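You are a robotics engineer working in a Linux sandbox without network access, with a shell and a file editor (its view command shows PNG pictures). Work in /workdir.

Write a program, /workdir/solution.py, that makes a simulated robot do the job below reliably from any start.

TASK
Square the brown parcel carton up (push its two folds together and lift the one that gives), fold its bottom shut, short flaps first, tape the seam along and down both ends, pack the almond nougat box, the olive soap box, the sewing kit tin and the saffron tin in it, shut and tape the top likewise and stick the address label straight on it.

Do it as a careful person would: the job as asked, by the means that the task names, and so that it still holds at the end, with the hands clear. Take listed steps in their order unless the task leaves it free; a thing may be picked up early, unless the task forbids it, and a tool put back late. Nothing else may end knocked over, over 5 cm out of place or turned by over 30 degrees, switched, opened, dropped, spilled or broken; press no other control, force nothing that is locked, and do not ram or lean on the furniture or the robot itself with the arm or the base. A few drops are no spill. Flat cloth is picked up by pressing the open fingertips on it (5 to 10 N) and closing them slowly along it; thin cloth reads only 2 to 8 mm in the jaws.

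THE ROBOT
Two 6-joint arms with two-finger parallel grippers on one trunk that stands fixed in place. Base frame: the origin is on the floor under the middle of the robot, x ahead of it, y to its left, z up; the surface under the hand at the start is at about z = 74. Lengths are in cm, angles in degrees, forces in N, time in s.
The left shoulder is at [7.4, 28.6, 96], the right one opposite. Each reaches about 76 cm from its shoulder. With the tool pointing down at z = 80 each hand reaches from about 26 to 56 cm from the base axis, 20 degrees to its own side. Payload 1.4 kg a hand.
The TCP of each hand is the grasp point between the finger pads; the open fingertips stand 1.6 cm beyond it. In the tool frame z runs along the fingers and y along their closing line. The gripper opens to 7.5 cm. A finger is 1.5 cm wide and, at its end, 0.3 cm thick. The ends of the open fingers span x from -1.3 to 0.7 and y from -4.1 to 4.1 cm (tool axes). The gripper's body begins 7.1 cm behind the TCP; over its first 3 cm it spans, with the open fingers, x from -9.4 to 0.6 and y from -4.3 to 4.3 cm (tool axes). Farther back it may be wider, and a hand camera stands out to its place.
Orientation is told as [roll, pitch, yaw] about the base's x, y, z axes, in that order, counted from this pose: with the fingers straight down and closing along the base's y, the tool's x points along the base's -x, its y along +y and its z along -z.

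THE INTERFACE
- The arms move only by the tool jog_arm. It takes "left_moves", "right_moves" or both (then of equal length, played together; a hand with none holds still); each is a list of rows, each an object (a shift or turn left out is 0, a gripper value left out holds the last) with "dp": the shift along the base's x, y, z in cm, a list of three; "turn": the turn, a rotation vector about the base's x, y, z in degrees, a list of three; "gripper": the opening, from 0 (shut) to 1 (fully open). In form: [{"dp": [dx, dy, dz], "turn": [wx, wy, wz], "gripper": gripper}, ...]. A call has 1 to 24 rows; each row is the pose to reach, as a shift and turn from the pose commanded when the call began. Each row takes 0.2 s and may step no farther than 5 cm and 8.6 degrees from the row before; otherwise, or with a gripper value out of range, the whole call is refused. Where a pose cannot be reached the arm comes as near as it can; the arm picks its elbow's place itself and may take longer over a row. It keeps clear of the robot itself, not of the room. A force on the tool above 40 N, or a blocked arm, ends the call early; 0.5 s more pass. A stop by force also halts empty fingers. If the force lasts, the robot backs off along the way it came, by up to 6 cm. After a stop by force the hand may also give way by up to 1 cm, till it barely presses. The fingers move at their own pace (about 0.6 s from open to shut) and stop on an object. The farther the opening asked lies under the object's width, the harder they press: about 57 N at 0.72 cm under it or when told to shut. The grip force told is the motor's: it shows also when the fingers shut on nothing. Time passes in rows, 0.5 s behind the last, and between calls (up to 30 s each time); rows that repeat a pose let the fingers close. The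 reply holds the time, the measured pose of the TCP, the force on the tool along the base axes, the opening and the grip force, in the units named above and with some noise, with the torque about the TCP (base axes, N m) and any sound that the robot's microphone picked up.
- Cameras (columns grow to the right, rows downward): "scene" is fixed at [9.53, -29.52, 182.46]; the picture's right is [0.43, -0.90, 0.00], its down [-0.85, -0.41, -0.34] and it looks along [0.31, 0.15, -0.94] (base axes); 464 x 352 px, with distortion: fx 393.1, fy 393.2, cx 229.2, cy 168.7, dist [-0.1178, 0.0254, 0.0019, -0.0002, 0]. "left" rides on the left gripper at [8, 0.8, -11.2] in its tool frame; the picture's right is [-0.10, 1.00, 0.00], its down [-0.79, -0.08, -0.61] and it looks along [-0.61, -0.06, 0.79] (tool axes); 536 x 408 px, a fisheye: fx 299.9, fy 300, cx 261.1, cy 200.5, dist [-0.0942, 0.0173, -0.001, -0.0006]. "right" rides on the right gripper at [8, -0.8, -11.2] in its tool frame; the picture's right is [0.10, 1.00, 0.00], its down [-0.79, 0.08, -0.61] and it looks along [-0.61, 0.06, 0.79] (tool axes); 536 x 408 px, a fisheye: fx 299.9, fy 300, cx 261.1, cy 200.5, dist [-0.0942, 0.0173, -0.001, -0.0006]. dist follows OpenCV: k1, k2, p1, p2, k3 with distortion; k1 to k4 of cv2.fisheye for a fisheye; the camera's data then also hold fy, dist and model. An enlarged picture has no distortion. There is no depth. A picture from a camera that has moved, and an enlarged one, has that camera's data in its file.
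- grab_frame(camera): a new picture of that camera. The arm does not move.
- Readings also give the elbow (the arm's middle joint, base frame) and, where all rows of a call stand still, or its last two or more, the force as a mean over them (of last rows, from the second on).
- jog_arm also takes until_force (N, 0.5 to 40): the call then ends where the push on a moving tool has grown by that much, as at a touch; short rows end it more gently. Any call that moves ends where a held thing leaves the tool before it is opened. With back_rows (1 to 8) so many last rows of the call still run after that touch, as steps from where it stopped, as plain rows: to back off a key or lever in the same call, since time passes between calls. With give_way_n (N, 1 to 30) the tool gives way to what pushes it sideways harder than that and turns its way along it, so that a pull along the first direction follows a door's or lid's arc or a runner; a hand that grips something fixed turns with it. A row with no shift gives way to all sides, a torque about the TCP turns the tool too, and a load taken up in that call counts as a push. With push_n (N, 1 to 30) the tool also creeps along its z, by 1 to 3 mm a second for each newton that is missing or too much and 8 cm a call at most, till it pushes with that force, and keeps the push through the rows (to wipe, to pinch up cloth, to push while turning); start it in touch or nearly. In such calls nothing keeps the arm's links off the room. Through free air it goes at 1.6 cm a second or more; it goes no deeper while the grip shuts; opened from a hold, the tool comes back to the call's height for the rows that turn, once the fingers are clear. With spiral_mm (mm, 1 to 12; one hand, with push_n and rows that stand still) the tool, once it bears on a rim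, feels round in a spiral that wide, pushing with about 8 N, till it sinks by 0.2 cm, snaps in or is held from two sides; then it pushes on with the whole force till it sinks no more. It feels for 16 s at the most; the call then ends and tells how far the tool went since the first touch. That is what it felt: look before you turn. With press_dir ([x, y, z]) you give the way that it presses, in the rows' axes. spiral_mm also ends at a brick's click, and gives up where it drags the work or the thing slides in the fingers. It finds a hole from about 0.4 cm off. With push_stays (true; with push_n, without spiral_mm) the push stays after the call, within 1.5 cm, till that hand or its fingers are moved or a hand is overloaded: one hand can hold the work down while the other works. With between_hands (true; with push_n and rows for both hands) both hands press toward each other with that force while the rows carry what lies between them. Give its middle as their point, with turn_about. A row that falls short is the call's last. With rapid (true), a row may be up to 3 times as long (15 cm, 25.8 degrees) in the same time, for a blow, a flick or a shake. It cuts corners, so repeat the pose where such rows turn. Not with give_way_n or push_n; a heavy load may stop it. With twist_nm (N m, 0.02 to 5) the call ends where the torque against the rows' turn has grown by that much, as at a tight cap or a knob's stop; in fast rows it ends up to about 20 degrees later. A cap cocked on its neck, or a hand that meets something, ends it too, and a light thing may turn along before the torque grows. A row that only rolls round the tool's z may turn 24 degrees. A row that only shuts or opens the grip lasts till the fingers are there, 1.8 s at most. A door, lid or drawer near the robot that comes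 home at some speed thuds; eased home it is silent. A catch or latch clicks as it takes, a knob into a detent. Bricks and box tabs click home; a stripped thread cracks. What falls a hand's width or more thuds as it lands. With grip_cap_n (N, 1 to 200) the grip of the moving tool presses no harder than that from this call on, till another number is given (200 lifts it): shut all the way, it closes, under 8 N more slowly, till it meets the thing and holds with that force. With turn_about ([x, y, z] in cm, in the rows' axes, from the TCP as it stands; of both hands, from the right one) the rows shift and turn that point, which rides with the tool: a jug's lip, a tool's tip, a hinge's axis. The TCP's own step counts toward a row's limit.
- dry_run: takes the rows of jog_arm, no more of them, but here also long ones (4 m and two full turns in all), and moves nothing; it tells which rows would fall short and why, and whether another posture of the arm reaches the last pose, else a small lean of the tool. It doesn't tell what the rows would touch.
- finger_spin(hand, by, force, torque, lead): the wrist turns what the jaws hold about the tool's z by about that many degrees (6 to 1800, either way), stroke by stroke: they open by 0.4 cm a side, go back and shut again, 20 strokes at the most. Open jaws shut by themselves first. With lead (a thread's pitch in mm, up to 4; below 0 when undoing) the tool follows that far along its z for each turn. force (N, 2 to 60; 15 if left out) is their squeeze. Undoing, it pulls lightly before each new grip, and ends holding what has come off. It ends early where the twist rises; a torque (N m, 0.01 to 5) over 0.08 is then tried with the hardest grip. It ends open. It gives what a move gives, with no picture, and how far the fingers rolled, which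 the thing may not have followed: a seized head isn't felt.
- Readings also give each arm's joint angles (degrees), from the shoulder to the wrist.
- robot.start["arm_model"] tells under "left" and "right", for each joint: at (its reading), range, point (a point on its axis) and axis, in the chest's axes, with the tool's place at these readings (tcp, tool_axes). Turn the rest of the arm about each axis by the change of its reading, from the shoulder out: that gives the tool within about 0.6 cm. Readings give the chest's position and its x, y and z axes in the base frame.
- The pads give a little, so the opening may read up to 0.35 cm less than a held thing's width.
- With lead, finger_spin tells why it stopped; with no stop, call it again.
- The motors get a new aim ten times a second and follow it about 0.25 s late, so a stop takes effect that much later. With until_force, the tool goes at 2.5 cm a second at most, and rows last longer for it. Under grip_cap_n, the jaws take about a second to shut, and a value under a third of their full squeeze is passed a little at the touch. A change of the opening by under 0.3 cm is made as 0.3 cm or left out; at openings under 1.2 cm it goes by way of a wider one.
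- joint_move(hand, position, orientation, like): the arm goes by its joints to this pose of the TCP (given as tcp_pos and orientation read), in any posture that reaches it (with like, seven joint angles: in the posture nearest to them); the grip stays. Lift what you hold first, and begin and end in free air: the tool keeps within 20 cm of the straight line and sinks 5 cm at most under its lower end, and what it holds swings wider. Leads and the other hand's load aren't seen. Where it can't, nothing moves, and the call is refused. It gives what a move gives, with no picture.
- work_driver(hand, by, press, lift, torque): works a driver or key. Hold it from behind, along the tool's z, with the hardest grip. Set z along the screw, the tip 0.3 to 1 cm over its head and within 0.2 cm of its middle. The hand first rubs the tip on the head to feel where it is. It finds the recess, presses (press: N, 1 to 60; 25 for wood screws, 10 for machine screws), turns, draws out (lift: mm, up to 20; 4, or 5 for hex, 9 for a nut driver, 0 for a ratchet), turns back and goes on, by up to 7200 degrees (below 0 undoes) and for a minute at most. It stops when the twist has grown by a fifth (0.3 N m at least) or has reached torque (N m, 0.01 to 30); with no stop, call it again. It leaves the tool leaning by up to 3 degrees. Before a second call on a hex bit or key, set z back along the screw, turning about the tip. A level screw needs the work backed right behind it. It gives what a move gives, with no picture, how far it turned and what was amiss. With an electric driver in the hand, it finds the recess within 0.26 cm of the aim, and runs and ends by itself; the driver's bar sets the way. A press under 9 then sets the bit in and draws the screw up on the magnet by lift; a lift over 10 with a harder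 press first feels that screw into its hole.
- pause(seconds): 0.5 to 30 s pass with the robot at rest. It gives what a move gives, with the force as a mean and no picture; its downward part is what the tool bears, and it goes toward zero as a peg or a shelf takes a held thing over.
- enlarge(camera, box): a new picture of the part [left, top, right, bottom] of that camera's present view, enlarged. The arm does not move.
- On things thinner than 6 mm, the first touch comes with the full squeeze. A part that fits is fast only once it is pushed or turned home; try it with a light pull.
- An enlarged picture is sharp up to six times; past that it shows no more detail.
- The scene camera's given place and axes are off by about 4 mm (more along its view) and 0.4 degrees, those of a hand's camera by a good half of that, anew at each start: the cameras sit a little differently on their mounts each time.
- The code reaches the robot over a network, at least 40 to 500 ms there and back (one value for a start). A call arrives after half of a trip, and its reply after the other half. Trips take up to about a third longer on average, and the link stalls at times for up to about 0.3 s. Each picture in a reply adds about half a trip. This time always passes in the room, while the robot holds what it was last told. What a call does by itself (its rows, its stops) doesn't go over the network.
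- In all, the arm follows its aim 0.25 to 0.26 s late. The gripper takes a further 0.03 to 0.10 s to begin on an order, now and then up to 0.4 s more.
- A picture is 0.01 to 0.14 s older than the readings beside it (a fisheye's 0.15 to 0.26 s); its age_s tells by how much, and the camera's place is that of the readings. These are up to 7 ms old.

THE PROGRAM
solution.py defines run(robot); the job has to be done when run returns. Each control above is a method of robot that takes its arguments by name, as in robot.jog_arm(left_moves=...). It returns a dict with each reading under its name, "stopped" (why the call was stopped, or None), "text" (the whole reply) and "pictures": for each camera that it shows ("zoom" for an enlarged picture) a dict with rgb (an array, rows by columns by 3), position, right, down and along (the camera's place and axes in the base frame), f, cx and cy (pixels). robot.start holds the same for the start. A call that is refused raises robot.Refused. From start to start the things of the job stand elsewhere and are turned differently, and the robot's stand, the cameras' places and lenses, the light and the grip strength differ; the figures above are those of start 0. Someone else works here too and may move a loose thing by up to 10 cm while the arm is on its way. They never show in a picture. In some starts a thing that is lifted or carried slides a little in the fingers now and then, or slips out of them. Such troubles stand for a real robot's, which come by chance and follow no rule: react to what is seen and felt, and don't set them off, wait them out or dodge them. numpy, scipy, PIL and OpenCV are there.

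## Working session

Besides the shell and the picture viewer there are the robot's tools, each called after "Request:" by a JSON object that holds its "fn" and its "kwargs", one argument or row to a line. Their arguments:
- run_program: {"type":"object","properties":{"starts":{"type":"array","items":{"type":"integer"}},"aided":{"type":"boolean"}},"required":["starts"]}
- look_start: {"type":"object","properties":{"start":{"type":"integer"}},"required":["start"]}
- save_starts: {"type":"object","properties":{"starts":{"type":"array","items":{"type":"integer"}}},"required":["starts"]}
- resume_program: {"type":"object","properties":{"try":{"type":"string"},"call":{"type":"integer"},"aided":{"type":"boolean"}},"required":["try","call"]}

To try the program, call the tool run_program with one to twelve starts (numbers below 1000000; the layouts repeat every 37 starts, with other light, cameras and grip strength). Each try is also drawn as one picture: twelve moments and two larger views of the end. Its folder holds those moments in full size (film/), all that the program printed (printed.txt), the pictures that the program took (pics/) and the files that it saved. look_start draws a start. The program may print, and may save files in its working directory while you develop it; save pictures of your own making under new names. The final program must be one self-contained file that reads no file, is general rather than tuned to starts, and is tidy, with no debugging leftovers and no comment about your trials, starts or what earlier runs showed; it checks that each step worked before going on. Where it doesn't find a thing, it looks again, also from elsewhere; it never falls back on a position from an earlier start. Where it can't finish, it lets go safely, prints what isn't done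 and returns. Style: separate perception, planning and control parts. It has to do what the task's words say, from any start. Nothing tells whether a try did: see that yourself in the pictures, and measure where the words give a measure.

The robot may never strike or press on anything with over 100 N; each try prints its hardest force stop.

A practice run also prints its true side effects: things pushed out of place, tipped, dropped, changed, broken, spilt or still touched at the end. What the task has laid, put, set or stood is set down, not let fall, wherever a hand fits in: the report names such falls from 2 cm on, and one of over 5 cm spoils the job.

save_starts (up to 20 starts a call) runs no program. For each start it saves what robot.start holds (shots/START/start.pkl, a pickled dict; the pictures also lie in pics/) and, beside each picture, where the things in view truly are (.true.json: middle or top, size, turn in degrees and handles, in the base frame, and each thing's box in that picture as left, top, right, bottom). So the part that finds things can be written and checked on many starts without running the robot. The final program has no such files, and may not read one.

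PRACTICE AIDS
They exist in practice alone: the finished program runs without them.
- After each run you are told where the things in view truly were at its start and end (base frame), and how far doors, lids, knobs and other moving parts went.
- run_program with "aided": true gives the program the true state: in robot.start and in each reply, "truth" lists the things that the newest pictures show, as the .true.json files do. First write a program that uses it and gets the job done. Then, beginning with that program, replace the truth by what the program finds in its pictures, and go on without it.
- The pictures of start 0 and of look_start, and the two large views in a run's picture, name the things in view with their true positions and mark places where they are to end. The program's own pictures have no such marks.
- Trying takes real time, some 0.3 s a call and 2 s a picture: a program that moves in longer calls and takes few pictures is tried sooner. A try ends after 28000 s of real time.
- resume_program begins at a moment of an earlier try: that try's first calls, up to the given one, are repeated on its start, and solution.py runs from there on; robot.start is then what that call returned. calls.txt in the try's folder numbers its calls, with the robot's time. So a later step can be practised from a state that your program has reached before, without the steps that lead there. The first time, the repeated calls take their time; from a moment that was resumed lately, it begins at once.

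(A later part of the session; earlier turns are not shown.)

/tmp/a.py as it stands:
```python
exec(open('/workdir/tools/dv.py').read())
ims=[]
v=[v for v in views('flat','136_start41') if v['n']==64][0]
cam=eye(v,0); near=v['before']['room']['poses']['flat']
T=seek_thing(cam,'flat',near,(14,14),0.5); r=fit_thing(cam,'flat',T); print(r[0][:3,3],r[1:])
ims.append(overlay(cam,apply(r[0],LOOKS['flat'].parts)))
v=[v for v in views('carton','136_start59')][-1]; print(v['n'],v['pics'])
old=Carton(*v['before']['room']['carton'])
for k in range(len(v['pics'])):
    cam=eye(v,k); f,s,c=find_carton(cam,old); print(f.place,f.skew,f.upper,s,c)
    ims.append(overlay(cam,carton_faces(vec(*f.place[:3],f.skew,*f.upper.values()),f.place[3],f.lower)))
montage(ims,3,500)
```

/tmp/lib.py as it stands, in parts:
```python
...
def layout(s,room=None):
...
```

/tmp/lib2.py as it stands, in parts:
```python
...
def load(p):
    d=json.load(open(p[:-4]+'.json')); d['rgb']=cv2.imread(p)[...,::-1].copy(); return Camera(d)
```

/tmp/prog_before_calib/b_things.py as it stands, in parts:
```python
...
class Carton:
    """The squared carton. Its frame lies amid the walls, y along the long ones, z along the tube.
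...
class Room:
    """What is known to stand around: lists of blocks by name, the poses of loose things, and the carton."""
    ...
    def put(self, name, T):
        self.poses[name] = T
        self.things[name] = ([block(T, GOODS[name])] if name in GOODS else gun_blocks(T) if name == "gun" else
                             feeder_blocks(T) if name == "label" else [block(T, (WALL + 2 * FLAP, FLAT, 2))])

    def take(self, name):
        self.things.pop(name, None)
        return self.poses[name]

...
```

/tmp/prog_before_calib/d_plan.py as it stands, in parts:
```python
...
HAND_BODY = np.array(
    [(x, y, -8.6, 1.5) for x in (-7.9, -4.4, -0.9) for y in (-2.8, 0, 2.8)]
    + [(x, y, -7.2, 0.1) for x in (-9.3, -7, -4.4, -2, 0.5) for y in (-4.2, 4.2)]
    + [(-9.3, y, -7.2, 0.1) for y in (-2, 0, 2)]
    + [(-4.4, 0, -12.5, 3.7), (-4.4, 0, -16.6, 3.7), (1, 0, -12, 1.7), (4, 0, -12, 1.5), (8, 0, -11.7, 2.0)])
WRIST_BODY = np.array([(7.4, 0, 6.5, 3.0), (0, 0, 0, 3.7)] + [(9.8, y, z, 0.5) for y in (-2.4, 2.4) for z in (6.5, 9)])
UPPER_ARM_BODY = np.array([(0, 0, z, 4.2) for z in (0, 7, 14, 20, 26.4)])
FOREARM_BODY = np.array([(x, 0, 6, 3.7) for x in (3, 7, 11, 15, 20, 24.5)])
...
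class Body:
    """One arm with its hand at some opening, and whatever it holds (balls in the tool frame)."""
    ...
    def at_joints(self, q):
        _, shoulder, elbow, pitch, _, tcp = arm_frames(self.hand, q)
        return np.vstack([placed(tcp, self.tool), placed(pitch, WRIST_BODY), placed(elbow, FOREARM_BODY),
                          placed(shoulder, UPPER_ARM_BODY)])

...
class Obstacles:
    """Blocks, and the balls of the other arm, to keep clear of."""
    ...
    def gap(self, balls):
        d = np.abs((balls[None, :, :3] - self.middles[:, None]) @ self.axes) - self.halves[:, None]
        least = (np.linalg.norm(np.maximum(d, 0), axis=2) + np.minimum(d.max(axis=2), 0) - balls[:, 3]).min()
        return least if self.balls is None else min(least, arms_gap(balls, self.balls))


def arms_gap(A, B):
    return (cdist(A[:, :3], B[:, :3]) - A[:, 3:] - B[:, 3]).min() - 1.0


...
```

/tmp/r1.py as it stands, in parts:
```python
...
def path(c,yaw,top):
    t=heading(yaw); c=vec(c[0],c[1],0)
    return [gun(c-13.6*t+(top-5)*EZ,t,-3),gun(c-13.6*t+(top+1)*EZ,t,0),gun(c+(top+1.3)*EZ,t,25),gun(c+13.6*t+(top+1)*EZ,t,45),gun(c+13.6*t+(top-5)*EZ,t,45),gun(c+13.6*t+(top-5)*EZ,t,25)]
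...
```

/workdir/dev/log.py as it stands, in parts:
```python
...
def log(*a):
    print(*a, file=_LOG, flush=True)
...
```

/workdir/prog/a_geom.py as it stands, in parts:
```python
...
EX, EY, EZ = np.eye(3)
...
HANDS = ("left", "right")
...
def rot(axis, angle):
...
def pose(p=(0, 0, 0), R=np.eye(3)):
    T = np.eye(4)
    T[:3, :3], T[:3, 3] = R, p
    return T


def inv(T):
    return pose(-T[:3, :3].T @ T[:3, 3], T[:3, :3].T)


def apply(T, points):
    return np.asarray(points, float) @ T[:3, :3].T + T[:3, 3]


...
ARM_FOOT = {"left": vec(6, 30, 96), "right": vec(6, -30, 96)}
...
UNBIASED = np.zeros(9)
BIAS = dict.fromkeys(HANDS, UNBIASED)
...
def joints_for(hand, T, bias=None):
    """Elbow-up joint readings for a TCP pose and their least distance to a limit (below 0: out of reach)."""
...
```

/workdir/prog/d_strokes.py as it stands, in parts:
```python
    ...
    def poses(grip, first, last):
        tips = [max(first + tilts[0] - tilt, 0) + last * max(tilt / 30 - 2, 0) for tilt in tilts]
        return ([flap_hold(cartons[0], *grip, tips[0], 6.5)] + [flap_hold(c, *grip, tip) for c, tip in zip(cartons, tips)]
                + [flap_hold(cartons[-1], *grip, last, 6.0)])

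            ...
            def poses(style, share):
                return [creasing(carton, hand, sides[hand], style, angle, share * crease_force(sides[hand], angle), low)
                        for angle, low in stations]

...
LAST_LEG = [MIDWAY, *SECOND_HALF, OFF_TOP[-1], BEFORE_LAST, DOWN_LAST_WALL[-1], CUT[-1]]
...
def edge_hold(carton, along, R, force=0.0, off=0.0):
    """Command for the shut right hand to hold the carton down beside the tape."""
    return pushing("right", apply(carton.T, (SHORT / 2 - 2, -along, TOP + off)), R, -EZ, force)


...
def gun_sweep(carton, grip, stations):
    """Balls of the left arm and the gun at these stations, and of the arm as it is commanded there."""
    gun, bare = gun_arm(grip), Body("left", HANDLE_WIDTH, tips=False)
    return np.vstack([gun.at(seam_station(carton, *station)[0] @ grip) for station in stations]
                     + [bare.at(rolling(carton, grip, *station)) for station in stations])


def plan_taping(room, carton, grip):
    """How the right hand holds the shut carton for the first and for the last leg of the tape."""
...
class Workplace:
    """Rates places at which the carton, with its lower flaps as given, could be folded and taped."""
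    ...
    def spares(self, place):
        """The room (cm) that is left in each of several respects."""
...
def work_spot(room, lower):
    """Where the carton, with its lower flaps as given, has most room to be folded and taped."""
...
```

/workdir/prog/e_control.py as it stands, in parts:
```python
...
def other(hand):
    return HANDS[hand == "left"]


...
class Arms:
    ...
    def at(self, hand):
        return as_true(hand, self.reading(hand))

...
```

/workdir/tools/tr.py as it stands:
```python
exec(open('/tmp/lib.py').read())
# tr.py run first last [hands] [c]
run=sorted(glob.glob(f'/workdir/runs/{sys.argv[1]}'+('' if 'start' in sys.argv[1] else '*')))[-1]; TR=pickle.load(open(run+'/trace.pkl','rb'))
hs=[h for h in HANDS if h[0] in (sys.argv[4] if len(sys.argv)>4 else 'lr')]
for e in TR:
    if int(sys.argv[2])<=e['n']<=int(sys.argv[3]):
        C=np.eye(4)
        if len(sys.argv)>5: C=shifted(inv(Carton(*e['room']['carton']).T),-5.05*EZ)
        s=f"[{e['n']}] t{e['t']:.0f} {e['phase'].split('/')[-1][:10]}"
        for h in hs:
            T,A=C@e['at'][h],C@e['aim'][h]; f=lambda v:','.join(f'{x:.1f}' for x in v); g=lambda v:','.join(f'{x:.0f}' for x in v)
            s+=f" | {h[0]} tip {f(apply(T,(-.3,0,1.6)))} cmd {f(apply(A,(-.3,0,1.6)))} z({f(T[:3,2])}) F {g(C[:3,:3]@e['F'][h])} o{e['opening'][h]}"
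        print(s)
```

```bash
cd /workdir; export OMP_NUM_THREADS=1 OPENBLAS_NUM_THREADS=1; sed -i "s/v=\[v for v in views('flat','136_start41') if v\['n'\]==64\]\[0\]/v=[v for v in views('find','136_start41') if v['n']==64][0]/; s/^cam=eye(v,0); near=/print(v['pics']); cam=eye(v,0,False); near=/" /tmp/a.py; python3 /tmp/a.py
```

```text
[(62, 'zoom'), (64, 'zoom')]
[ 31.9  -15.05  74.  ] (np.float64(0.9990585273014646), np.float32(0.46713936))
98 [(92, 'zoom'), (93, 'zoom'), (96, 'right'), (98, 'right')]
[ 42.2    0.8  -43.75  90.  ] 1.0 {'left': np.int64(-23), 'right': np.int64(-4), 'far': np.int64(0), 'near': np.int64(0)} 0.5392950221847024 0.5440072
[ 42.15   0.55 -43.75  90.  ] -5.0 {'left': np.int64(-8), 'right': np.int64(-4), 'far': np.int64(1), 'near': np.int64(0)} 0.5360432379739943 0.5433259
[ 42.5   1.1 -43.6  90. ] 5.0 {'left': np.int64(-13), 'right': np.int64(2), 'far': np.int64(0), 'near': np.int64(-2)} 0.8687577752849609 0.42245695
[ 42.4    1.1  -43.45  90.  ] 4.0 {'left': np.int64(-12), 'right': np.int64(1), 'far': np.int64(0), 'near': np.int64(-1)} 0.8754902188740079 0.43693903
```

View /workdir/v/m.png

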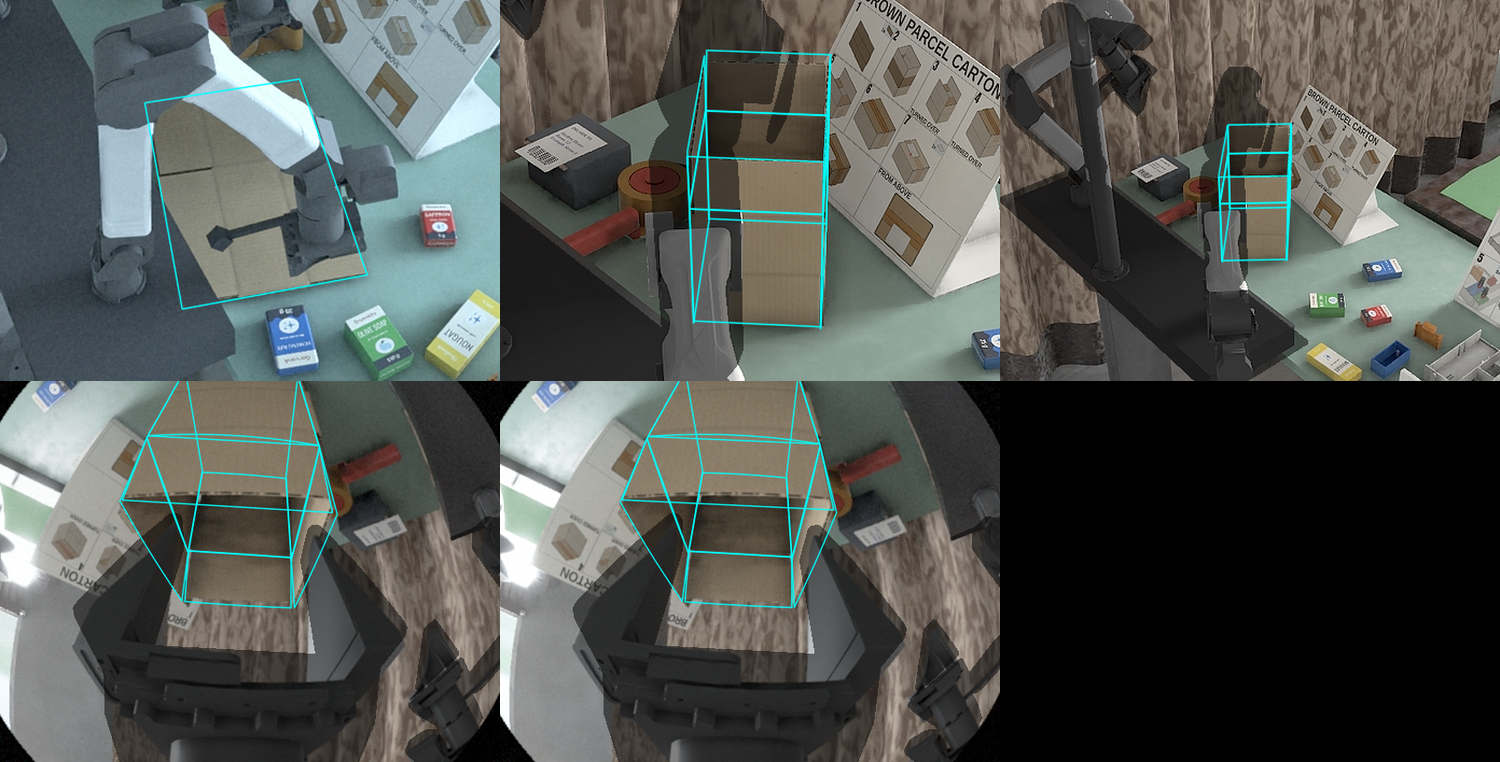

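```bash
cd /workdir; export OMP_NUM_THREADS=1 OPENBLAS_NUM_THREADS=1; cat > /tmp/a.py <<'E'
exec(open('/workdir/tools/lib.py').read())
import re
for run in sorted(glob.glob('/workdir/runs/1[23]*')):
    if not os.path.exists(run+'/log.txt') or not os.path.exists(run+'/trace.pkl'): continue
    L=[l for l in open(run+'/log.txt') if 'would meet' in l]
    if not L: continue
    try: TR={e['n']:e for e in pickle.load(open(run+'/trace.pkl','rb'))}
    except Exception as e: continue
    seen=set()
    for l in L:
        w=l.split(); n=int(w[1]); h='left' if w[3].startswith('left') else 'right'
        key=(w[2],h)
        if key in seen or n not in TR: continue
        seen.add(key); e=TR[n]; T=e['at'][h]; q=joints_for(h,T)[0]; B=Body(h,e['opening'][h]).at_joints(q)
        hand=B[:-len(UPPER_ARM_BODY)-len(FOREARM_BODY)]
        foot=np.array([(*ARM_FOOT[h][:2],z,4.5) for z in (86,90,94)])
        o=other(h); Bo=Body(o,e['opening'][o]).at(e['at'][o])
        print(run.split('/')[-1],n,w[2],h,re.search('meet (.*);',l).group(1),np.round(T[:3,3]),np.round(q),'own upper %.1f foot %.1f trunk %.1f other %.1f'%(arms_gap(hand,B[-5:])+1,arms_gap(hand,foot)+1,Obstacles(Room().things['trunk']).gap(B[:-5]),arms_gap(B,Bo)+1))
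E
python3 /tmp/a.py
```

```text
130_start22 114 roll/roll left the other arm [ 42.  17. 113.] [ 45.  -3. 119. -25. 170. -12.] own upper 16.5 foot 26.2 trunk 18.9 other -2.1
130_start22 159 lay_down/travel left the robot's body [ 23. -39.  87.] [74. 72. 35. 16. 94. 51.] own upper 17.3 foot 44.8 trunk 0.8 other 3.2
130_start9 25 travel/true_up right the robot's body [25. -5. 92.] [ 83.  13. 169. -78. 140. -72.] own upper 3.1 foot 5.1 trunk 1.9 other 27.1
130_start9 26 stand_at/carry right the robot's body [26. -6. 92.] [ 80.  14. 169. -78. 138. -73.] own upper 3.0 foot 5.0 trunk 1.9 other 27.6
130_start9 30 park/travel right the robot's body [25. -7. 90.] [ 81.  14. 169. -71. 142. -70.] own upper 3.1 foot 5.1 trunk 0.3 other 28.0
131_start4 26 square_up/pop right the robot's body [ 20. -41.  78.] [-37.   4. 152.  18.  89.  -8.] own upper 3.7 foot 2.2 trunk -0.5 other 35.9
131_start4 55 _run_module_as_main/square_up right the robot's body [ 19. -40.  82.] [-37.  -6. 148.  33.  89.  -8.] own upper 0.5 foot 1.6 trunk 0.5 other 35.6
132_start16 163 roll/roll left the other arm [ 31.  -8. 108.] [ 67.  -6. 127. -23. 108. -37.] own upper 15.4 foot 23.0 trunk 12.5 other 9.5
132_start22 150 sight/travel left the other arm [ 23. -21. 123.] [ 86.  14.  87. -19. 129. -51.] own upper 17.3 foot 36.0 trunk 5.1 other 4.5
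132_start22 151 travel/true_up left the other arm [ 23. -21. 123.] [ 86.  14.  87. -20. 129. -51.] own upper 17.3 foot 36.0 trunk 5.1 other 4.5
132_start22 187 roll/roll left the other arm [ 31. -17. 110.] [ 75.  13. 103. -16. 125. -33.] own upper 17.3 foot 31.4 trunk 9.8 other 5.3
132_start31 188 roll/roll left the other arm [ 24. -19. 109.] [ 79.   8. 113. -25. 108. -39.] own upper 17.1 foot 28.0 trunk 8.1 other 2.4
132_start31 223 lay_down/travel right the robot's body [ 26. -28.  93.] [-23. -24. 141.  48.  50. -22.] own upper 0.6 foot 2.8 trunk 9.7 other 34.4
132_start35 163 roll/roll left the other arm [ 31. -10. 107.] [ 69.   0. 117. -10. 115. -33.] own upper 16.6 foot 26.6 trunk 11.9 other 9.1
132_start36 205 tape/travel right the robot's body [ 12. -36.  94.] [-31. -47. 140.  76. 102.  30.] own upper 0.1 foot 2.7 trunk 6.2 other 20.6
132_start7 166 roll/roll left the other arm [ 30. -11. 110.] [ 72.  -0. 118. -19. 122. -32.] own upper 16.6 foot 26.5 trunk 10.6 other 6.7
132_start7 182 _run_module_as_main/tape_seam right the other arm [47. -5. 94.] [15. 55. 48. 72. 33. -5.] own upper 12.3 foot 31.4 trunk 25.6 other 6.7
132_start9 344 twist_in/travel right the other arm [31.  3. 99.] [ 70.   2. 124.  -3. 143.  29.] own upper 15.9 foot 24.0 trunk 7.4 other 5.2
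133_start22 177 roll/roll left the other arm [ 22. -21. 113.] [ 87.  16. 106. -39. 127. -54.] own upper 17.3 foot 30.2 trunk 4.8 other 2.2
133_start31 119 slide/travel right the robot's body [ 27. -27.  93.] [-31.  -4. 138.  49.  31. -13.] own upper 1.7 foot 3.8 trunk 9.4 other 44.3
133_start31 124 park/travel right the robot's body [ 26. -20.  91.] [-18. -10. 155.  18.  27.  12.] own upper 1.4 foot 2.5 trunk 6.8 other 37.2
133_start47 169 roll/roll left the other arm [ 20. -19. 113.] [ 90.  12. 104. -26. 133. -49.] own upper 17.3 foot 30.9 trunk 3.3 other 3.4
134_start41 229 last_wall/roll left the other arm [ 18. -22. 116.] [ 90.  13. 102. -31. 126. -50.] own upper 17.3 foot 31.6 trunk 3.1 other 3.3
134_start41 235 park/travel right the other arm [ 28. -43.  98.] [-43. -21. 125.  46.  71.  -0.] own upper 7.6 foot 10.1 trunk 15.9 other 1.6
134_start44 145 last_wall/roll left the other arm [ 21. -18. 115.] [ 86.   7. 118. -48. 119. -48.] own upper 16.5 foot 26.2 trunk 5.2 other 4.2
134_start54 172 last_wall/roll left the other arm [ 25. -21. 114.] [ 81.  14. 105. -37. 118. -47.] own upper 17.3 foot 30.6 trunk 7.1 other 4.4
135_start41 79 travel right the robot's body [ 13. -46.  97.] [-74. -42. 136.  58.  81. -10.] own upper 1.3 foot 3.6 trunk 9.0 other 37.4
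136_start41 65 square_up/pop right the robot's body [  7. -48.  98.] [-85. -40. 134.  57.  91.   1.] own upper 1.7 foot 4.5 trunk 9.8 other 37.2
136_start44 184 last_wall/roll left the other arm [ 21. -20. 113.] [ 88.  14. 107. -38. 128. -51.] own upper 17.3 foot 29.9 trunk 4.4 other 2.4
136_start47 193 last_wall/roll left the other arm [ 22. -18. 114.] [ 87.  10. 101. -16. 135. -41.] own upper 17.3 foot 32.1 trunk 4.5 other 3.4
136_start52 42 calibrate/travel right the robot's body [ 21. -22.  93.] [ 46. -60. 155.  45. 101. -25.] own upper 0.0 foot 0.9 trunk 6.4 other 40.2
136_start54 216 lay/roll left the other arm [ 31. -22. 114.] [ 73.  19. 100. -36. 110. -47.] own upper 17.3 foot 32.2 trunk 10.2 other 1.8
136_start54 217 last_wall/roll left the other arm [ 31. -22. 114.] [ 73.  19. 100. -36. 110. -47.] own upper 17.3 foot 32.2 trunk 10.2 other 1.8
136_start54 218 line_up/roll left the other arm [ 30. -23. 114.] [ 74.  20. 100. -36. 110. -47.] own upper 17.3 foot 32.2 trunk 10.1 other 1.8
136_start54 221 tape_seam/back_off left the other arm [ 30. -24. 110.] [ 76.  27.  93. -31. 117. -57.] own upper 17.3 foot 34.1 trunk 9.0 other 1.7
```

```bash
cd /workdir; for d in runs/13[3-6]*; do echo $d $(stat -c %y $d/calls.txt | cut -c12-19) $(tail -1 $d/calls.txt | cut -c1-40) $(ls $d/pics/*.png 2>/dev/null | wc -l); done; nproc; cat runs/136_start54/log.txt | sed -n '/== 3/,$p' | cut -c1-220
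```

```text
runs/133_start2 00:00:00 364 970.6 s jog_arm 102
runs/133_start22 00:00:00 238 586.8 s jog_arm 80
runs/133_start31 00:00:00 161 445.9 s grab_frame 48
runs/133_start33 00:00:00 243 582.7 s enlarge 80
runs/133_start35 00:00:00 452 1199.3 s enlarge 144
runs/133_start36 00:00:00 192 556.3 s grab_frame 57
runs/133_start41 00:00:00 56 55.7 s grab_frame 31
runs/133_start44 00:00:00 468 1287.9 s enlarge 148
runs/133_start47 00:00:00 424 1047.9 s jog_arm 134
runs/133_start53 00:00:00 270 715.4 s jog_arm 83
runs/133_start54 00:00:00 151 419.6 s grab_frame 46
runs/133_start9 00:00:00 485 1158.5 s enlarge 153
runs/134_start35 00:00:00 358 1118.2 s grab_frame 70
runs/134_start41 00:00:00 237 655.0 s jog_arm 52
runs/134_start44 00:00:00 448 1438.0 s enlarge 82
runs/134_start54 00:00:00 262 774.9 s jog_arm 55
runs/135_start41 00:00:00 150 231.1 s grab_frame 55
runs/135_start44 00:00:00 150 283.0 s grab_frame 57
runs/135_start54 00:00:00 157 255.8 s grab_frame 56
runs/135_start9 00:00:00 151 257.4 s grab_frame 56
runs/136_start35 00:00:00 209 626.3 s grab_frame 48
runs/136_start39 00:00:00 212 647.0 s enlarge 47
runs/136_start41 00:00:00 92 171.6 s enlarge 38
runs/136_start44 00:00:00 209 636.6 s enlarge 47
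runs/136_start47 00:00:00 203 613.5 s jog_arm 43
runs/136_start52 00:00:00 44 88.1 s jog_arm 17
runs/136_start54 00:00:00 302 836.1 s enlarge 66
runs/136_start59 00:00:00 98 253.8 s grab_frame 32
2
== 3 tape the bottom [147] t429
  [149] close_look gun [59.8, 18.4] -3 err [0.0, -0.2, 0.0] -1
  [151] close_look gun [59.9, 18.7] -2 err [0.1, 0.1, 0.0] 0
  [157] gun_grip [-9.3, -1.7, -0.5] [0.5, 2.4, 0.1] true [-9.2, -1.3, 0.7] [-0.0, 3.4, 0.0] roller err [0.8, 0.3, 0.2]
  [163] sight_gun [-10.1, -1.3, 0.3] [-0.6, 2.7, -0.3] true [-9.6, -0.6, 0.4] [-0.0, 2.6, 0.2] roller err [0.7, 0.4, -0.6]
  [165] sight_gun [-11.7, -1.0, -0.0] [0.3, 0.5, -1.0] true [-12.2, -3.3, 0.2] [0.0, -0.1, 3.4] roller err [0.3, -0.4, 0.3]
  HEARD 169 tape_seam/back_off snap
  [184] carton tape_seam [48.9, -5.9, -48.8, 90.0] moved [0.0, 0.0, -0.6] err [0.0, -0.2, -0.2] corner 88/90 tilt 90 dz -0.2 {'near': 53} 
  [184] taped () False
  [185] find gun [60.6, 17.8] -3 no truth
  [187] close_look gun [60.3, 17.5] -3 err [0.1, -0.2, 0.0] -0
  [189] close_look gun [60.5, 17.5] -3 err [0.3, -0.2, 0.0] -0
  [195] gun_grip [-9.5, -1.7, -0.7] [0.3, -0.2, 0.3] true [-9.3, -1.3, 0.4] [-0.0, 0.6, 0.3] roller err [0.9, 0.3, 0.2]
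  [200] sight_gun [-10.2, -1.2, 0.0] [-0.7, 0.2, -0.9] true [-9.8, -0.7, 0.1] [-0.0, -0.1, -0.3] roller err [0.7, 0.3, -0.5]
  [202] sight_gun [-10.2, -1.2, -0.2] [-0.6, -0.4, -2.5] true [-10.0, -0.6, 0.2] [0.0, 0.1, -0.5] roller err [0.6, 0.5, -1.2]
  [211] sight_gun [-9.4, -0.7, 0.1] [-0.7, -0.1, -1.8] true [-9.7, -1.1, 0.2] [-0.0, -0.6, -0.1] roller err [0.4, 0.1, -0.0]
  [213] sight_gun [-9.5, -1.0, 0.2] [-1.3, 0.4, 0.2] true [-9.6, -1.1, 0.3] [-0.0, -0.0, -0.2] roller err [-0.1, -0.3, 0.1]
  [215] sight_gun [-9.6, -1.4, 0.2] [0.0, 0.5, -0.1] true [-9.6, -1.0, 0.3] [0.0, 0.6, -0.7] roller err [0.1, 0.0, 0.2]
  SHORT 216 lay/roll left  row 7 (row 7: the arm would meet the other arm; short by 0.5 cm and 1.0 degrees)
  SHORT 217 last_wall/roll left  row 1 (row 1: the arm would meet the other arm; short by 0.8 cm and 1.0 degrees)
  SHORT 218 line_up/roll left  row 1 (row 1: the arm would meet the other arm; short by 1.1 cm and 0.0 degrees)
  SHORT 221 tape_seam/back_off left  row 8 (row 8: the arm would meet the other arm; short by 1.5 cm and 0.0 degrees)
  HEARD 223 return_gun/travel snap
  [236] carton tape_seam [48.8, -5.9, -48.8, 90.0] moved [-0.1, 0.0, 0.0] err [-0.1, -0.2, -0.2] corner 88/90 tilt 90 dz -0.2 {'near': 90} 
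  [239] taped () False
  [241] find gun [60.6, 17.5] -1 no truth
  [243] close_look gun [60.3, 17.2] -2 err [0.1, -0.2, 0.0] -1
  [245] close_look gun [60.5, 17.3] -1 err [0.3, -0.1, 0.0] -0
  [251] gun_grip [-9.3, -1.7, -0.6] [0.2, 0.0, 0.4] true [-9.3, -1.4, 0.6] [-0.0, 0.6, 0.0] roller err [0.9, 0.1, 0.3]
  [257] sight_gun [-10.0, -1.0, 0.1] [-0.4, -0.1, -0.9] true [-9.7, -0.6, 0.3] [-0.0, 0.3, 0.0] roller err [0.6, 0.5, -0.4]
  [259] sight_gun [-10.1, -1.1, -0.1] [0.2, -0.7, -2.0] true [-10.1, -1.0, 0.3] [0.0, -0.3, 0.1] roller err [0.6, 0.3, -0.8]
  [270] sight_gun [-9.4, -0.8, 0.3] [-0.0, -0.2, -1.8] true [-9.6, -1.1, 0.4] [-0.0, -0.4, -0.2] roller err [0.4, 0.1, -0.0]
  [272] sight_gun [-9.5, -0.7, 0.3] [-1.5, 0.3, 2.3] true [-9.5, -1.1, 0.5] [0.0, 0.5, -0.3] roller err [-1.1, -1.0, 0.1]
  [274] sight_gun [-9.5, -1.4, 0.4] [-0.4, 0.1, 0.8] true [-9.5, -1.0, 0.4] [-0.0, -0.4, -1.2] roller err [-0.2, -0.4, -0.0]
  SHORT 275 lay/roll left  row 7 (row 7: the arm would meet the other arm; short by 1.1 cm and 1.0 degrees)
  SHORT 276 last_wall/roll left  row 1 (row 1: the arm would meet the other arm; short by 0.9 cm and 1.0 degrees)
  SHORT 277 line_up/roll left  row 1 (row 1: the arm would meet the other arm; short by 1.3 cm and 0.0 degrees)
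  SHORT 278 line_up/roll left  row 1 (row 1: the arm would meet the other arm; short by 1.4 cm and 0.0 degrees)
  SHORT 279 line_up/roll left  row 1 (row 1: the arm would meet the other arm; short by 1.4 cm and 0.0 degrees)
  SHORT 280 lay/roll left  row 1 (row 1: the arm would meet the other arm; short by 0.9 cm and 2.0 degrees)
  SHORT 282 tape_seam/back_off left  row 4 (row 4: the arm would meet the other arm; short by 1.0 cm and 0.0 degrees)
  HEARD 284 return_gun/travel snap
  [297] carton tape_seam [48.8, -6.0, -48.6, 90.0] moved [0.0, -0.1, 0.3] err [-0.2, -0.2, 0.1] corner 88/90 tilt 90 dz -0.2 {'near': 90} 
  [300] taped () False
  [302] find gun [60.5, 17.7] -3 no truth
FAILED 302 Failure('the tape does not cover the seam') tape_seam:2476 < run:2759
```

```bash
cd /workdir; python3 tools/tr.py 136_start54 155 172 l; sed -n 160,170p runs/136_start54/calls.txt; echo; cat runs/136_start47/log.txt | sed -n '/== 3/,$p' | cut -c1-200;  python3 tools/tr.py 136_start47 150 168 l;  python3 tools/tr.py 136_start47 195 204 l
```

```text
[155] t456 take_gun | l tip 55.5,17.1,116.2 cmd 54.0,17.5,121.1 z(0.9,-0.0,0.4) F -0,0,-4 o2.21
[156] t457 take_gun | l tip 55.5,17.1,116.1 cmd 54.0,17.5,121.1 z(0.9,-0.0,0.4) F 1,-1,-4 o2.18
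[158] t462 travel | l tip 63.5,5.8,125.0 cmd 62.7,6.2,129.4 z(0.7,-0.7,0.1) F -4,1,-7 o2.18
[160] t471 travel | l tip 63.5,5.8,125.0 cmd 62.7,6.2,129.4 z(0.7,-0.7,0.1) F -2,-0,-6 o2.18
[161] t474 tape_seam | l tip 63.5,5.8,125.0 cmd 62.7,6.2,129.4 z(0.7,-0.7,0.1) F -2,1,-4 o2.18
[162] t476 roll | l tip 63.5,5.8,125.0 cmd 62.7,6.2,129.4 z(0.7,-0.7,0.1) F -2,-0,-5 o2.18
[164] t480 roll | l tip 76.5,16.5,112.7 cmd 76.2,16.5,115.1 z(0.7,-0.7,0.1) F -12,0,-7 o2.18
[166] t483 roll | l tip 77.7,17.5,104.4 cmd 77.6,17.9,107.3 z(0.7,-0.7,0.1) F 2,-1,-3 o2.18
[167] t486 roll | l tip 75.5,15.4,102.5 cmd 74.0,13.0,105.5 z(0.7,-0.7,0.1) F 6,2,-4 o2.18
[168] t488 roll | l tip 73.8,13.0,107.6 cmd 72.8,12.1,111.1 z(0.7,-0.7,0.1) F 1,-0,-3 o2.18
[169] t490 back_off | l tip 73.3,12.3,108.3 cmd 72.8,12.1,111.1 z(0.7,-0.7,0.1) F 1,1,-3 o2.18
[170] t493 back_off | l tip 73.1,12.5,116.7 cmd 72.5,12.3,119.8 z(0.7,-0.7,0.1) F -6,0,-6 o2.18
[172] t499 travel | l tip 73.1,12.5,116.7 cmd 72.5,12.3,119.8 z(0.7,-0.7,0.1) F -5,0,-5 o2.18
160 471.0 s jog_arm
161 474.5 s jog_arm
162 475.8 s jog_arm
163 476.1 s enlarge
164 480.2 s jog_arm
165 480.4 s enlarge
166 483.3 s jog_arm
167 485.6 s jog_arm
168 487.5 s jog_arm
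169 490.3 s jog_arm
170 492.6 s jog_arm

== 3 tape the bottom [160] t490
  [162] close_look gun [42.0, 32.3] -2 err [0.2, 0.1, 0.0] -2
  [164] close_look gun [42.5, 32.4] -0 err [0.7, 0.2, 0.0] 0
  STOP 167 tape_seam/take_gun stopped in row 24 (left hand): the arm was blocked; the commanded pose is now the measured one
  [169] gun_grip [-9.4, -1.7, -0.7] [0.2, 12.6, 0.4] true [-9.3, -1.5, 0.2] [-0.1, 12.6, 0.6] roller err [0.9, 0.3, 0.1]
  [176] sight_gun [-9.7, -1.6, -0.4] [0.1, 11.9, -0.6] true [-9.4, -1.2, 0.1] [-0.0, 12.7, 0.1] roller err [0.5, 0.4, -0.4]
  [178] sight_gun [-9.7, -1.6, -0.5] [-0.5, 11.5, -1.4] true [-9.7, -1.3, -0.0] [-0.1, 12.1, 0.7] roller err [0.7, 0.4, -1.0]
  [187] sight_gun [-9.4, -0.7, -0.3] [-0.3, 12.1, 0.1] true [-9.4, -1.2, 0.2] [-0.0, 12.7, 0.2] roller err [-0.1, -0.6, 0.2]
  [189] sight_gun [-9.2, -0.9, -0.3] [-0.2, 12.6, -1.6] true [-9.4, -1.1, -0.0] [0.1, 12.5, -1.0] roller err [0.2, -0.1, 0.1]
  [191] sight_gun [-9.4, -1.0, -0.1] [0.7, 13.3, -1.9] true [-9.4, -0.8, 0.0] [0.2, 13.3, -1.5] roller err [0.4, 0.1, 0.2]
  SHORT 193 last_wall/roll left  row 7 (row 7: the arm would meet the other arm; short by 1.0 cm and 0.0 degrees)
  HEARD 196 last_wall/roll snap
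  STOP 201 return_gun/travel stopped in row 13 (left hand): the arm was blocked; the commanded pose is now the measured one
  STOP 202 return_gun/travel stopped in row 5 (left hand): the arm was blocked; the commanded pose is now the measured one
  STOP 203 return_gun/travel stopped in row 5 (left hand): the arm was blocked; the commanded pose is now the measured one
FAILED 203 Failure('an arm cannot get to where it is needed') travel:1712 < return_gun:2349 < tape_seam:2468 < run:2759
[151] t459 travel | l tip 35.8,8.7,99.9 cmd 35.6,8.6,99.6 z(0.5,-0.5,-0.7) F 0,-0,1 o0.0
[152] t460 true_up | l tip 35.8,8.7,99.9 cmd 35.6,8.6,99.6 z(0.5,-0.5,-0.7) F -1,-0,1 o0.0
[154] t466 bend | l tip 40.3,3.8,93.0 cmd 36.6,6.9,87.7 z(0.4,-0.4,-0.8) F -3,2,12 o0.0
[156] t479 let_go | l tip 38.1,6.0,101.6 cmd 38.0,6.3,101.8 z(0.5,-0.5,-0.7) F -0,-0,-1 o0.0
[158] t488 travel | l tip 25.4,28.7,106.5 cmd 25.1,29.0,106.8 z(0.5,-0.0,-0.9) F 1,-0,0 o0.0
[159] t490 true_up | l tip 25.4,28.7,106.5 cmd 25.1,29.0,106.8 z(0.5,-0.0,-0.9) F 0,-1,1 o0.0
[161] t494 travel | l tip 32.6,30.6,82.4 cmd 32.5,30.7,82.3 z(0.0,0.0,-1.0) F 1,-1,0 o5.54
[163] t498 pick | l tip 32.0,30.7,75.6 cmd 31.9,30.8,75.3 z(0.0,-0.0,-1.0) F 0,-1,1 o5.54
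[165] t503 pick | l tip 31.9,30.7,75.5 cmd 31.9,30.8,75.3 z(0.0,0.0,-1.0) F 0,1,-0 o2.21
[166] t508 take_gun | l tip 38.4,30.6,96.7 cmd 40.3,30.8,98.8 z(0.5,-0.0,-0.9) F -0,-0,-6 o2.21
[167] t514 take_gun | l tip 55.3,30.9,110.0 cmd 55.3,30.9,110.0 z(1.0,-0.0,0.2) F 0,1,-2 o2.21
[168] t515 take_gun | l tip 55.3,30.9,109.8 cmd 55.3,30.9,110.0 z(1.0,-0.0,0.2) F 0,0,-3 o2.18
[195] t587 roll | l tip 23.3,-18.6,107.3 cmd 25.6,-16.3,107.8 z(0.8,-0.7,-0.1) F -3,-4,-3 o2.18
[196] t592 roll | l tip 30.1,-12.2,126.2 cmd 30.4,-11.4,130.0 z(0.7,-0.7,-0.1) F 1,-1,-2 o2.18
[197] t595 roll | l tip 54.3,11.9,124.0 cmd 53.8,11.9,128.0 z(0.7,-0.7,-0.1) F -6,0,-9 o2.18
[198] t597 tape_seam | l tip 54.3,12.0,124.1 cmd 53.8,11.9,128.0 z(0.7,-0.7,-0.1) F -2,0,-5 o2.18
[200] t605 travel | l tip 54.3,12.0,124.1 cmd 53.8,11.9,128.0 z(0.7,-0.7,-0.1) F -2,-0,-6 o2.18
[201] t609 travel | l tip 53.7,30.5,109.8 cmd 53.5,30.5,114.8 z(1.0,-0.0,0.1) F 1,0,-2 o2.18
[202] t611 travel | l tip 53.6,30.7,109.2 cmd 53.5,30.7,114.1 z(1.0,-0.0,0.1) F 0,0,-3 o2.18
[203] t614 travel | l tip 53.5,30.7,108.9 cmd 53.3,30.7,113.8 z(1.0,-0.0,0.1) F 0,0,-3 o2.18
```

```bash
cd /workdir; export OMP_NUM_THREADS=1 OPENBLAS_NUM_THREADS=1; cat > /tmp/a.py <<'E'
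exec(open('/workdir/tools/lib.py').read())
UPRIGHT_GRIP=pose((-9.5,-1.3,0.2),rot(EY,-7))
import time
for s in range(37):
    room=layout(s); room.take('flat'); out=f'{s} e{room.near_edge:.0f} gun{np.round(room.poses["gun"][:2,3]).astype(int)}'
    for lower in (0,90):
        p=work_spot(room,lower); sp=np.array(list(Workplace(room,lower).spares(p)))
        room.carton=Carton(p,90,lower); room.take('gun')
        seam,edge=plan_taping(room,room.carton,UPRIGHT_GRIP)
        sw=gun_sweep(room.carton,UPRIGHT_GRIP,LAST_LEG); g=[arms_gap(sw,Body('right').at(edge_hold(room.carton,*edge,f))) for f in (0,12)]
        room.put('gun',room.poses['gun']); room.carton=None
        out+=f' | {p[:3].astype(int)} stand {sp[0]:.1f} m {sp[1:15:2].min():.1f}@{sp[1:15:2].argmin()} r {sp[2:15:2].min():.1f}@{sp[2:15:2].argmin()} arm {sp[-1]:.1f} ({min(g):.1f})'
    print(out)
E
time python3 /tmp/a.py
```

```text
0 e21 gun[45 27] | [ 42   2 -46] stand 2.2 m 3.7@4 r 11.4@1 arm 1.6 (1.7) | [ 42   2 -49] stand 2.4 m 2.7@0 r 4.4@5 arm 1.8 (1.1)
1 e25 gun[47 22] | [ 42  -2 -52] stand 2.2 m 3.1@3 r 7.4@2 arm 2.5 (0.9) | [ 42  -1 -55] stand 1.5 m 2.6@0 r 4.1@5 arm 3.2 (1.6)
2 e21 gun[44 36] | [ 42   2 -46] stand 9.0 m 3.7@4 r 11.4@1 arm 1.6 (1.7) | [ 42   2 -49] stand 8.6 m 1.7@0 r 4.4@5 arm 1.8 (1.1)
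3 e31 gun[55 32] | [ 44   2 -46] stand 8.1 m 4.9@4 r 9.5@2 arm 1.7 (1.5) | [ 44   2 -49] stand 8.3 m 2.7@0 r 4.4@5 arm 1.7 (1.3)
4 e17 gun[40 15] | [ 39  -5 -52] stand 0.4 m 0.2@0 r 12.3@5 arm 0.6 (-0.8) | [ 41  -1 -40] stand -1.8 m -1.5@0 r 5.6@0 arm -1.5 (-1.7)
5 e27 gun[51 30] | [ 42   2 -46] stand 5.9 m 3.7@4 r 11.4@1 arm 1.6 (1.7) | [ 42   2 -49] stand 6.1 m 2.7@0 r 4.4@5 arm 1.8 (1.1)
6 e26 gun[48 22] | [ 42  -2 -52] stand 1.9 m 3.1@3 r 7.4@2 arm 2.5 (0.9) | [ 42  -2 -55] stand 2.1 m 2.7@0 r 4.5@5 arm 2.5 (1.2)
7 e27 gun[49 26] | [ 42   2 -46] stand 2.1 m 3.7@4 r 11.4@1 arm 1.6 (1.7) | [ 42   2 -49] stand 2.3 m 2.7@0 r 4.4@5 arm 1.8 (1.1)
8 e31 gun[55 18] | [ 43  -6 -55] stand 1.7 m 1.4@2 r 2.3@2 arm 1.7 (-0.5) | [ 43  -6 -58] stand 2.0 m 1.5@2 r 2.4@2 arm 1.2 (-0.2)
9 e26 gun[48 20] | [ 42  -3 -55] stand 1.6 m 2.8@2 r 4.2@2 arm 3.1 (1.5) | [ 42  -3 -55] stand 1.6 m 2.7@1 r 4.8@5 arm 1.8 (0.4)
10 e21 gun[42 32] | [ 42   2 -46] stand 7.3 m 3.7@4 r 11.4@1 arm 1.6 (1.7) | [ 42   2 -49] stand 7.2 m 2.0@0 r 4.4@5 arm 1.8 (1.1)
11 e21 gun[47 16] | [ 41  -7 -58] stand 1.5 m 1.6@2 r 2.6@2 arm 2.3 (0.4) | [ 42  -6 -58] stand 0.7 m 1.0@0 r 4.3@2 arm 1.1 (-0.4)
12 e21 gun[45 21] | [ 42  -3 -52] stand 1.9 m 2.3@0 r 7.5@2 arm 1.9 (0.2) | [ 39  -2 -52] stand 0.9 m 0.5@0 r 5.3@5 arm 1.0 (-0.6)
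13 e20 gun[41 31] | [ 40   2 -46] stand 2.7 m 1.6@0 r 11.2@1 arm 2.1 (0.8) | [ 38   7 -40] stand 1.4 m 0.9@0 r 4.6@5 arm 0.9 (1.3)
14 e21 gun[45 37] | [ 41   4 -46] stand 2.2 m 1.5@0 r 10.5@1 arm 2.7 (1.5) | [ 40   7 -43] stand 3.3 m 1.5@1 r 4.0@5 arm 1.9 (1.6)
15 e19 gun[43 22] | [ 43   0 -49] stand 1.5 m 2.3@0 r 8.5@2 arm 2.2 (0.5) | [ 43   1 -46] stand 0.7 m 1.4@1 r 5.6@5 arm 1.2 (0.3)
16 e21 gun[46 31] | [ 42   2 -46] stand 6.7 m 3.7@4 r 11.4@1 arm 1.6 (1.7) | [ 42   5 -46] stand 3.7 m 2.4@5 r 4.0@5 arm 1.8 (1.8)
17 e36 gun[60 19] | [ 46  -5 -49] stand 1.7 m 2.4@2 r 3.6@2 arm 1.7 (-0.3) | [ 47  -5 -52] stand 1.9 m 1.0@2 r 1.8@2 arm 1.2 (0.1)
18 e16 gun[39 32] | [ 42   2 -46] stand 3.9 m 2.6@0 r 11.4@1 arm 1.6 (1.7) | [ 40   7 -46] stand 3.0 m 1.8@5 r 3.4@5 arm 3.6 (1.8)
19 e16 gun[40 31] | [ 40   2 -46] stand 2.3 m 2.2@3 r 11.2@1 arm 2.1 (0.8) | [ 40   4 -46] stand 2.3 m 1.8@1 r 4.4@5 arm 1.6 (1.3)
20 e21 gun[43 31] | [ 40   2 -46] stand 3.2 m 2.0@0 r 11.2@1 arm 2.1 (0.8) | [ 38   7 -40] stand 1.0 m 1.3@0 r 4.6@5 arm 0.9 (1.3)
21 e26 gun[52 26] | [ 42   1 -46] stand 2.2 m 3.6@4 r 11.7@5 arm 1.5 (1.1) | [ 42   1 -49] stand 2.4 m 2.7@1 r 4.8@5 arm 1.7 (0.9)
22 e17 gun[36 22] | [ 40   0 -46] stand 1.6 m 2.2@3 r 11.4@0 arm 1.5 (-0.3) | [ 40   1 -46] stand 0.9 m 1.4@1 r 5.6@5 arm 1.1 (0.2)
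23 e26 gun[52 27] | [ 42   2 -46] stand 3.1 m 3.7@4 r 11.4@1 arm 1.6 (1.7) | [ 42   2 -49] stand 3.3 m 2.7@0 r 4.4@5 arm 1.8 (1.1)
24 e17 gun[46 31] | [ 42   2 -46] stand 3.3 m 2.1@0 r 11.4@1 arm 1.6 (1.7) | [ 39   6 -43] stand 2.5 m 1.3@0 r 4.4@5 arm 1.5 (1.5)
25 e21 gun[43 26] | [ 42   2 -46] stand 1.8 m 3.7@4 r 11.4@1 arm 1.6 (1.7) | [ 42   2 -49] stand 2.3 m 2.7@0 r 4.4@5 arm 1.8 (1.1)
26 e21 gun[41 22] | [ 42   0 -46] stand 2.0 m 3.6@3 r 11.9@5 arm 1.5 (0.9) | [ 42   0 -49] stand 2.1 m 2.7@0 r 5.2@5 arm 1.5 (0.7)
27 e21 gun[44 22] | [ 42  -2 -52] stand 1.6 m 3.1@3 r 7.4@2 arm 2.5 (0.9) | [ 42  -1 -55] stand 1.5 m 1.5@0 r 4.1@5 arm 3.2 (1.6)
28 e31 gun[54 27] | [ 44   2 -46] stand 2.6 m 4.9@4 r 9.5@2 arm 1.7 (1.5) | [ 43   2 -49] stand 2.7 m 2.0@0 r 4.4@5 arm 1.8 (1.1)
29 e21 gun[46 16] | [ 41  -7 -58] stand 1.5 m 1.6@2 r 2.6@2 arm 2.3 (0.4) | [ 44  -4 -49] stand 0.3 m 1.0@1 r 6.9@5 arm 0.3 (-0.8)
30 e31 gun[54 26] | [ 44   2 -46] stand 2.1 m 4.9@4 r 9.5@2 arm 1.7 (1.5) | [ 44   2 -49] stand 2.3 m 2.7@0 r 4.4@5 arm 1.7 (1.3)
31 e27 gun[52 16] | [ 41  -8 -58] stand 1.9 m 1.5@2 r 2.4@2 arm 1.7 (-0.2) | [ 41  -7 -61] stand 1.3 m 1.7@2 r 2.7@2 arm 1.7 (0.2)
32 e21 gun[45 26] | [ 42   2 -46] stand 1.5 m 2.1@0 r 11.4@1 arm 1.6 (1.7) | [ 39   2 -43] stand 1.2 m 1.3@0 r 5.7@0 arm 1.0 (-0.0)
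33 e16 gun[39 32] | [ 42   2 -46] stand 3.9 m 2.6@0 r 11.4@1 arm 1.6 (1.7) | [ 40   7 -46] stand 3.0 m 1.6@0 r 3.4@5 arm 3.6 (1.8)
34 e18 gun[38 27] | [ 42   4 -46] stand 1.6 m 1.9@0 r 10.6@1 arm 2.5 (1.1) | [ 40   5 -43] stand 2.0 m 1.6@0 r 4.7@5 arm 1.1 (0.8)
35 e30 gun[66 38] | [ 43   2 -46] stand 5.1 m 4.3@4 r 11.3@2 arm 1.6 (1.7) | [ 43   2 -49] stand 5.2 m 2.7@1 r 4.4@5 arm 1.8 (1.1)
36 e21 gun[46 16] | [ 41  -8 -58] stand 2.4 m 1.5@2 r 2.4@2 arm 1.7 (-0.2) | [ 43  -5 -58] stand 1.0 m 0.7@0 r 2.5@2 arm 1.8 (0.4)
real	3m32.935s
user	3m15.415s
sys	0m14.286s
```

```bash
cd /workdir; export OMP_NUM_THREADS=1 OPENBLAS_NUM_THREADS=1; cat > /tmp/a.py <<'E'
exec(open('/workdir/tools/lib.py').read())
import re
names=lambda n:(['finger']*n+['hand']*len(HAND_BODY)+['wrist']*len(WRIST_BODY)+['fore']*len(FOREARM_BODY)+['upper']*5)
for run in sorted(glob.glob('/workdir/runs/13[2-6]*')):
    if not os.path.exists(run+'/log.txt') or not os.path.exists(run+'/trace.pkl'): continue
    L=[l for l in open(run+'/log.txt') if 'meet the other' in l]
    if not L: continue
    TR={e['n']:e for e in pickle.load(open(run+'/trace.pkl','rb'))}
    S=pickle.load(open(run+'/snaps.pkl','rb')); BIAS.update(S[max(S)].get('bias',dict.fromkeys(HANDS,UNBIASED)))
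    for l in L[:3]:
        w=l.split(); n=int(w[1]); e=TR.get(n)
        if not e: continue
        out=''
        for key in ('aim','at'):
            A,B=(Body(h,e['opening'][h]).at(e[key][h]) for h in HANDS)
            D=cdist(A[:,:3],B[:,:3])-A[:,3:]-B[:,3]-1; i,j=np.unravel_index(D.argmin(),D.shape)
            out+=f" {key} {D.min():.1f} {names(30)[i]}{np.round(apply(inv(e[key]['left']),A[i,:3])).astype(int)}-{names(30)[j]}{j-len(B)}"
        print(run.split('/')[-1],n,w[2],w[3],out,re.search('short by (.*?) cm',l).group(1))
E
python3 /tmp/a.py
```

```text
132_start16 163 roll/roll left  aim 6.2 finger[-1  1  2]-fore-10 at 8.5 finger[-1 -1  2]-upper-1 0.9
132_start16 165 roll/roll left  aim 6.2 finger[-1  1  2]-fore-10 at 8.4 finger[-1 -1  2]-upper-1 1.0
132_start16 167 roll/roll left  aim 6.2 finger[-1  1  2]-fore-10 at 8.4 finger[-1 -1  2]-upper-1 1.0
132_start22 150 sight/travel left  aim 3.6 hand[-9 -4 -7]-fore-11 at 3.5 hand[-9 -4 -7]-fore-11 1.7
132_start22 151 travel/true_up left  aim 3.6 hand[-9 -4 -7]-fore-11 at 3.5 hand[-9 -4 -7]-fore-11 1.7
132_start22 187 roll/roll left  aim 4.2 finger[-1 -1  2]-fore-7 at 4.3 finger[-1 -1  2]-fore-7 1.1
132_start31 188 roll/roll left  aim 1.6 finger[-1  1  2]-upper-1 at 1.4 finger[-1 -1  2]-upper-2 0.8
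132_start31 198 roll/roll left  aim -1.0 finger[-1 -1  2]-upper-2 at 1.4 finger[-1 -1  2]-upper-2 0.6
132_start31 200 roll/roll left  aim -1.1 finger[-1 -1  2]-upper-2 at 1.5 finger[-4 -3 -4]-upper-3 1.2
132_start35 163 roll/roll left  aim 6.4 finger[-1 -1  2]-upper-1 at 8.1 finger[-1 -1  2]-upper-1 0.4
132_start35 165 roll/roll left  aim 0.8 finger[-1 -1  2]-upper-1 at 2.7 finger[-1 -1  2]-upper-1 1.2
132_start35 167 roll/roll left  aim 0.8 finger[-1 -1  2]-upper-1 at 2.7 finger[-1 -1  2]-upper-1 1.0
132_start7 166 roll/roll left  aim 5.2 finger[-1 -1  2]-fore-11 at 5.7 finger[-1 -1  2]-upper-1 0.9
132_start7 168 roll/roll left  aim 5.2 finger[-1 -1  2]-fore-11 at 5.7 finger[-1 -1  2]-upper-1 0.9
132_start7 170 roll/roll left  aim 5.2 finger[-1 -1  2]-fore-11 at 5.7 finger[-1 -1  2]-upper-1 1.4
132_start9 344 twist_in/travel right  aim 4.6 fore[ -9 -21 -24]-finger-45 at 4.2 fore[ -9 -21 -24]-finger-45 0.4
132_start9 345 twist_in/travel right  aim 4.6 fore[ -9 -21 -24]-finger-45 at 4.3 fore[ -9 -21 -24]-finger-45 2.7
132_start9 346 twist_in/travel right  aim 4.6 fore[ -9 -21 -24]-finger-45 at 4.2 fore[ -9 -21 -24]-finger-45 2.6
133_start22 177 roll/roll left  aim 0.8 finger[-1 -1  2]-fore-9 at 1.2 finger[-1 -1  2]-fore-8 0.9
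133_start47 169 roll/roll left  aim 2.4 finger[-1  1  2]-fore-10 at 2.4 finger[-1  1  2]-fore-9 0.8
134_start41 229 last_wall/roll left  aim 1.4 finger[-1 -1  2]-fore-10 at 2.3 finger[-1  1  2]-fore-9 0.9
134_start41 235 park/travel right  aim 1.6 hand[-9 -4 -7]-upper-1 at 0.6 hand[-9 -4 -7]-upper-2 0.7
134_start41 236 park/travel right  aim 1.6 hand[-9 -4 -7]-upper-1 at 0.6 hand[-9 -4 -7]-upper-2 2.2
134_start44 145 last_wall/roll left  aim 2.8 finger[ 1 -1  2]-fore-10 at 3.2 finger[-1 -1  2]-fore-9 0.6
134_start54 172 last_wall/roll left  aim 2.4 finger[-1 -1  2]-fore-10 at 3.4 finger[-1  1  2]-fore-9 0.4
136_start44 184 last_wall/roll left  aim 1.1 finger[-1 -1  2]-fore-10 at 1.4 finger[-1  1  2]-fore-9 0.6
136_start47 193 last_wall/roll left  aim 2.5 finger[-1 -1  2]-fore-10 at 2.5 finger[-1 -1  2]-fore-9 1.0
136_start54 216 lay/roll left  aim -0.4 finger[-1 -1  2]-fore-9 at 1.0 finger[-1  1  2]-fore-8 0.5
136_start54 217 last_wall/roll left  aim -0.4 finger[-1 -1  2]-fore-9 at 1.0 finger[-1  1  2]-fore-8 0.8
136_start54 218 line_up/roll left  aim -0.4 finger[-1 -1  2]-fore-9 at 1.0 finger[-1  1  2]-fore-8 1.1
```

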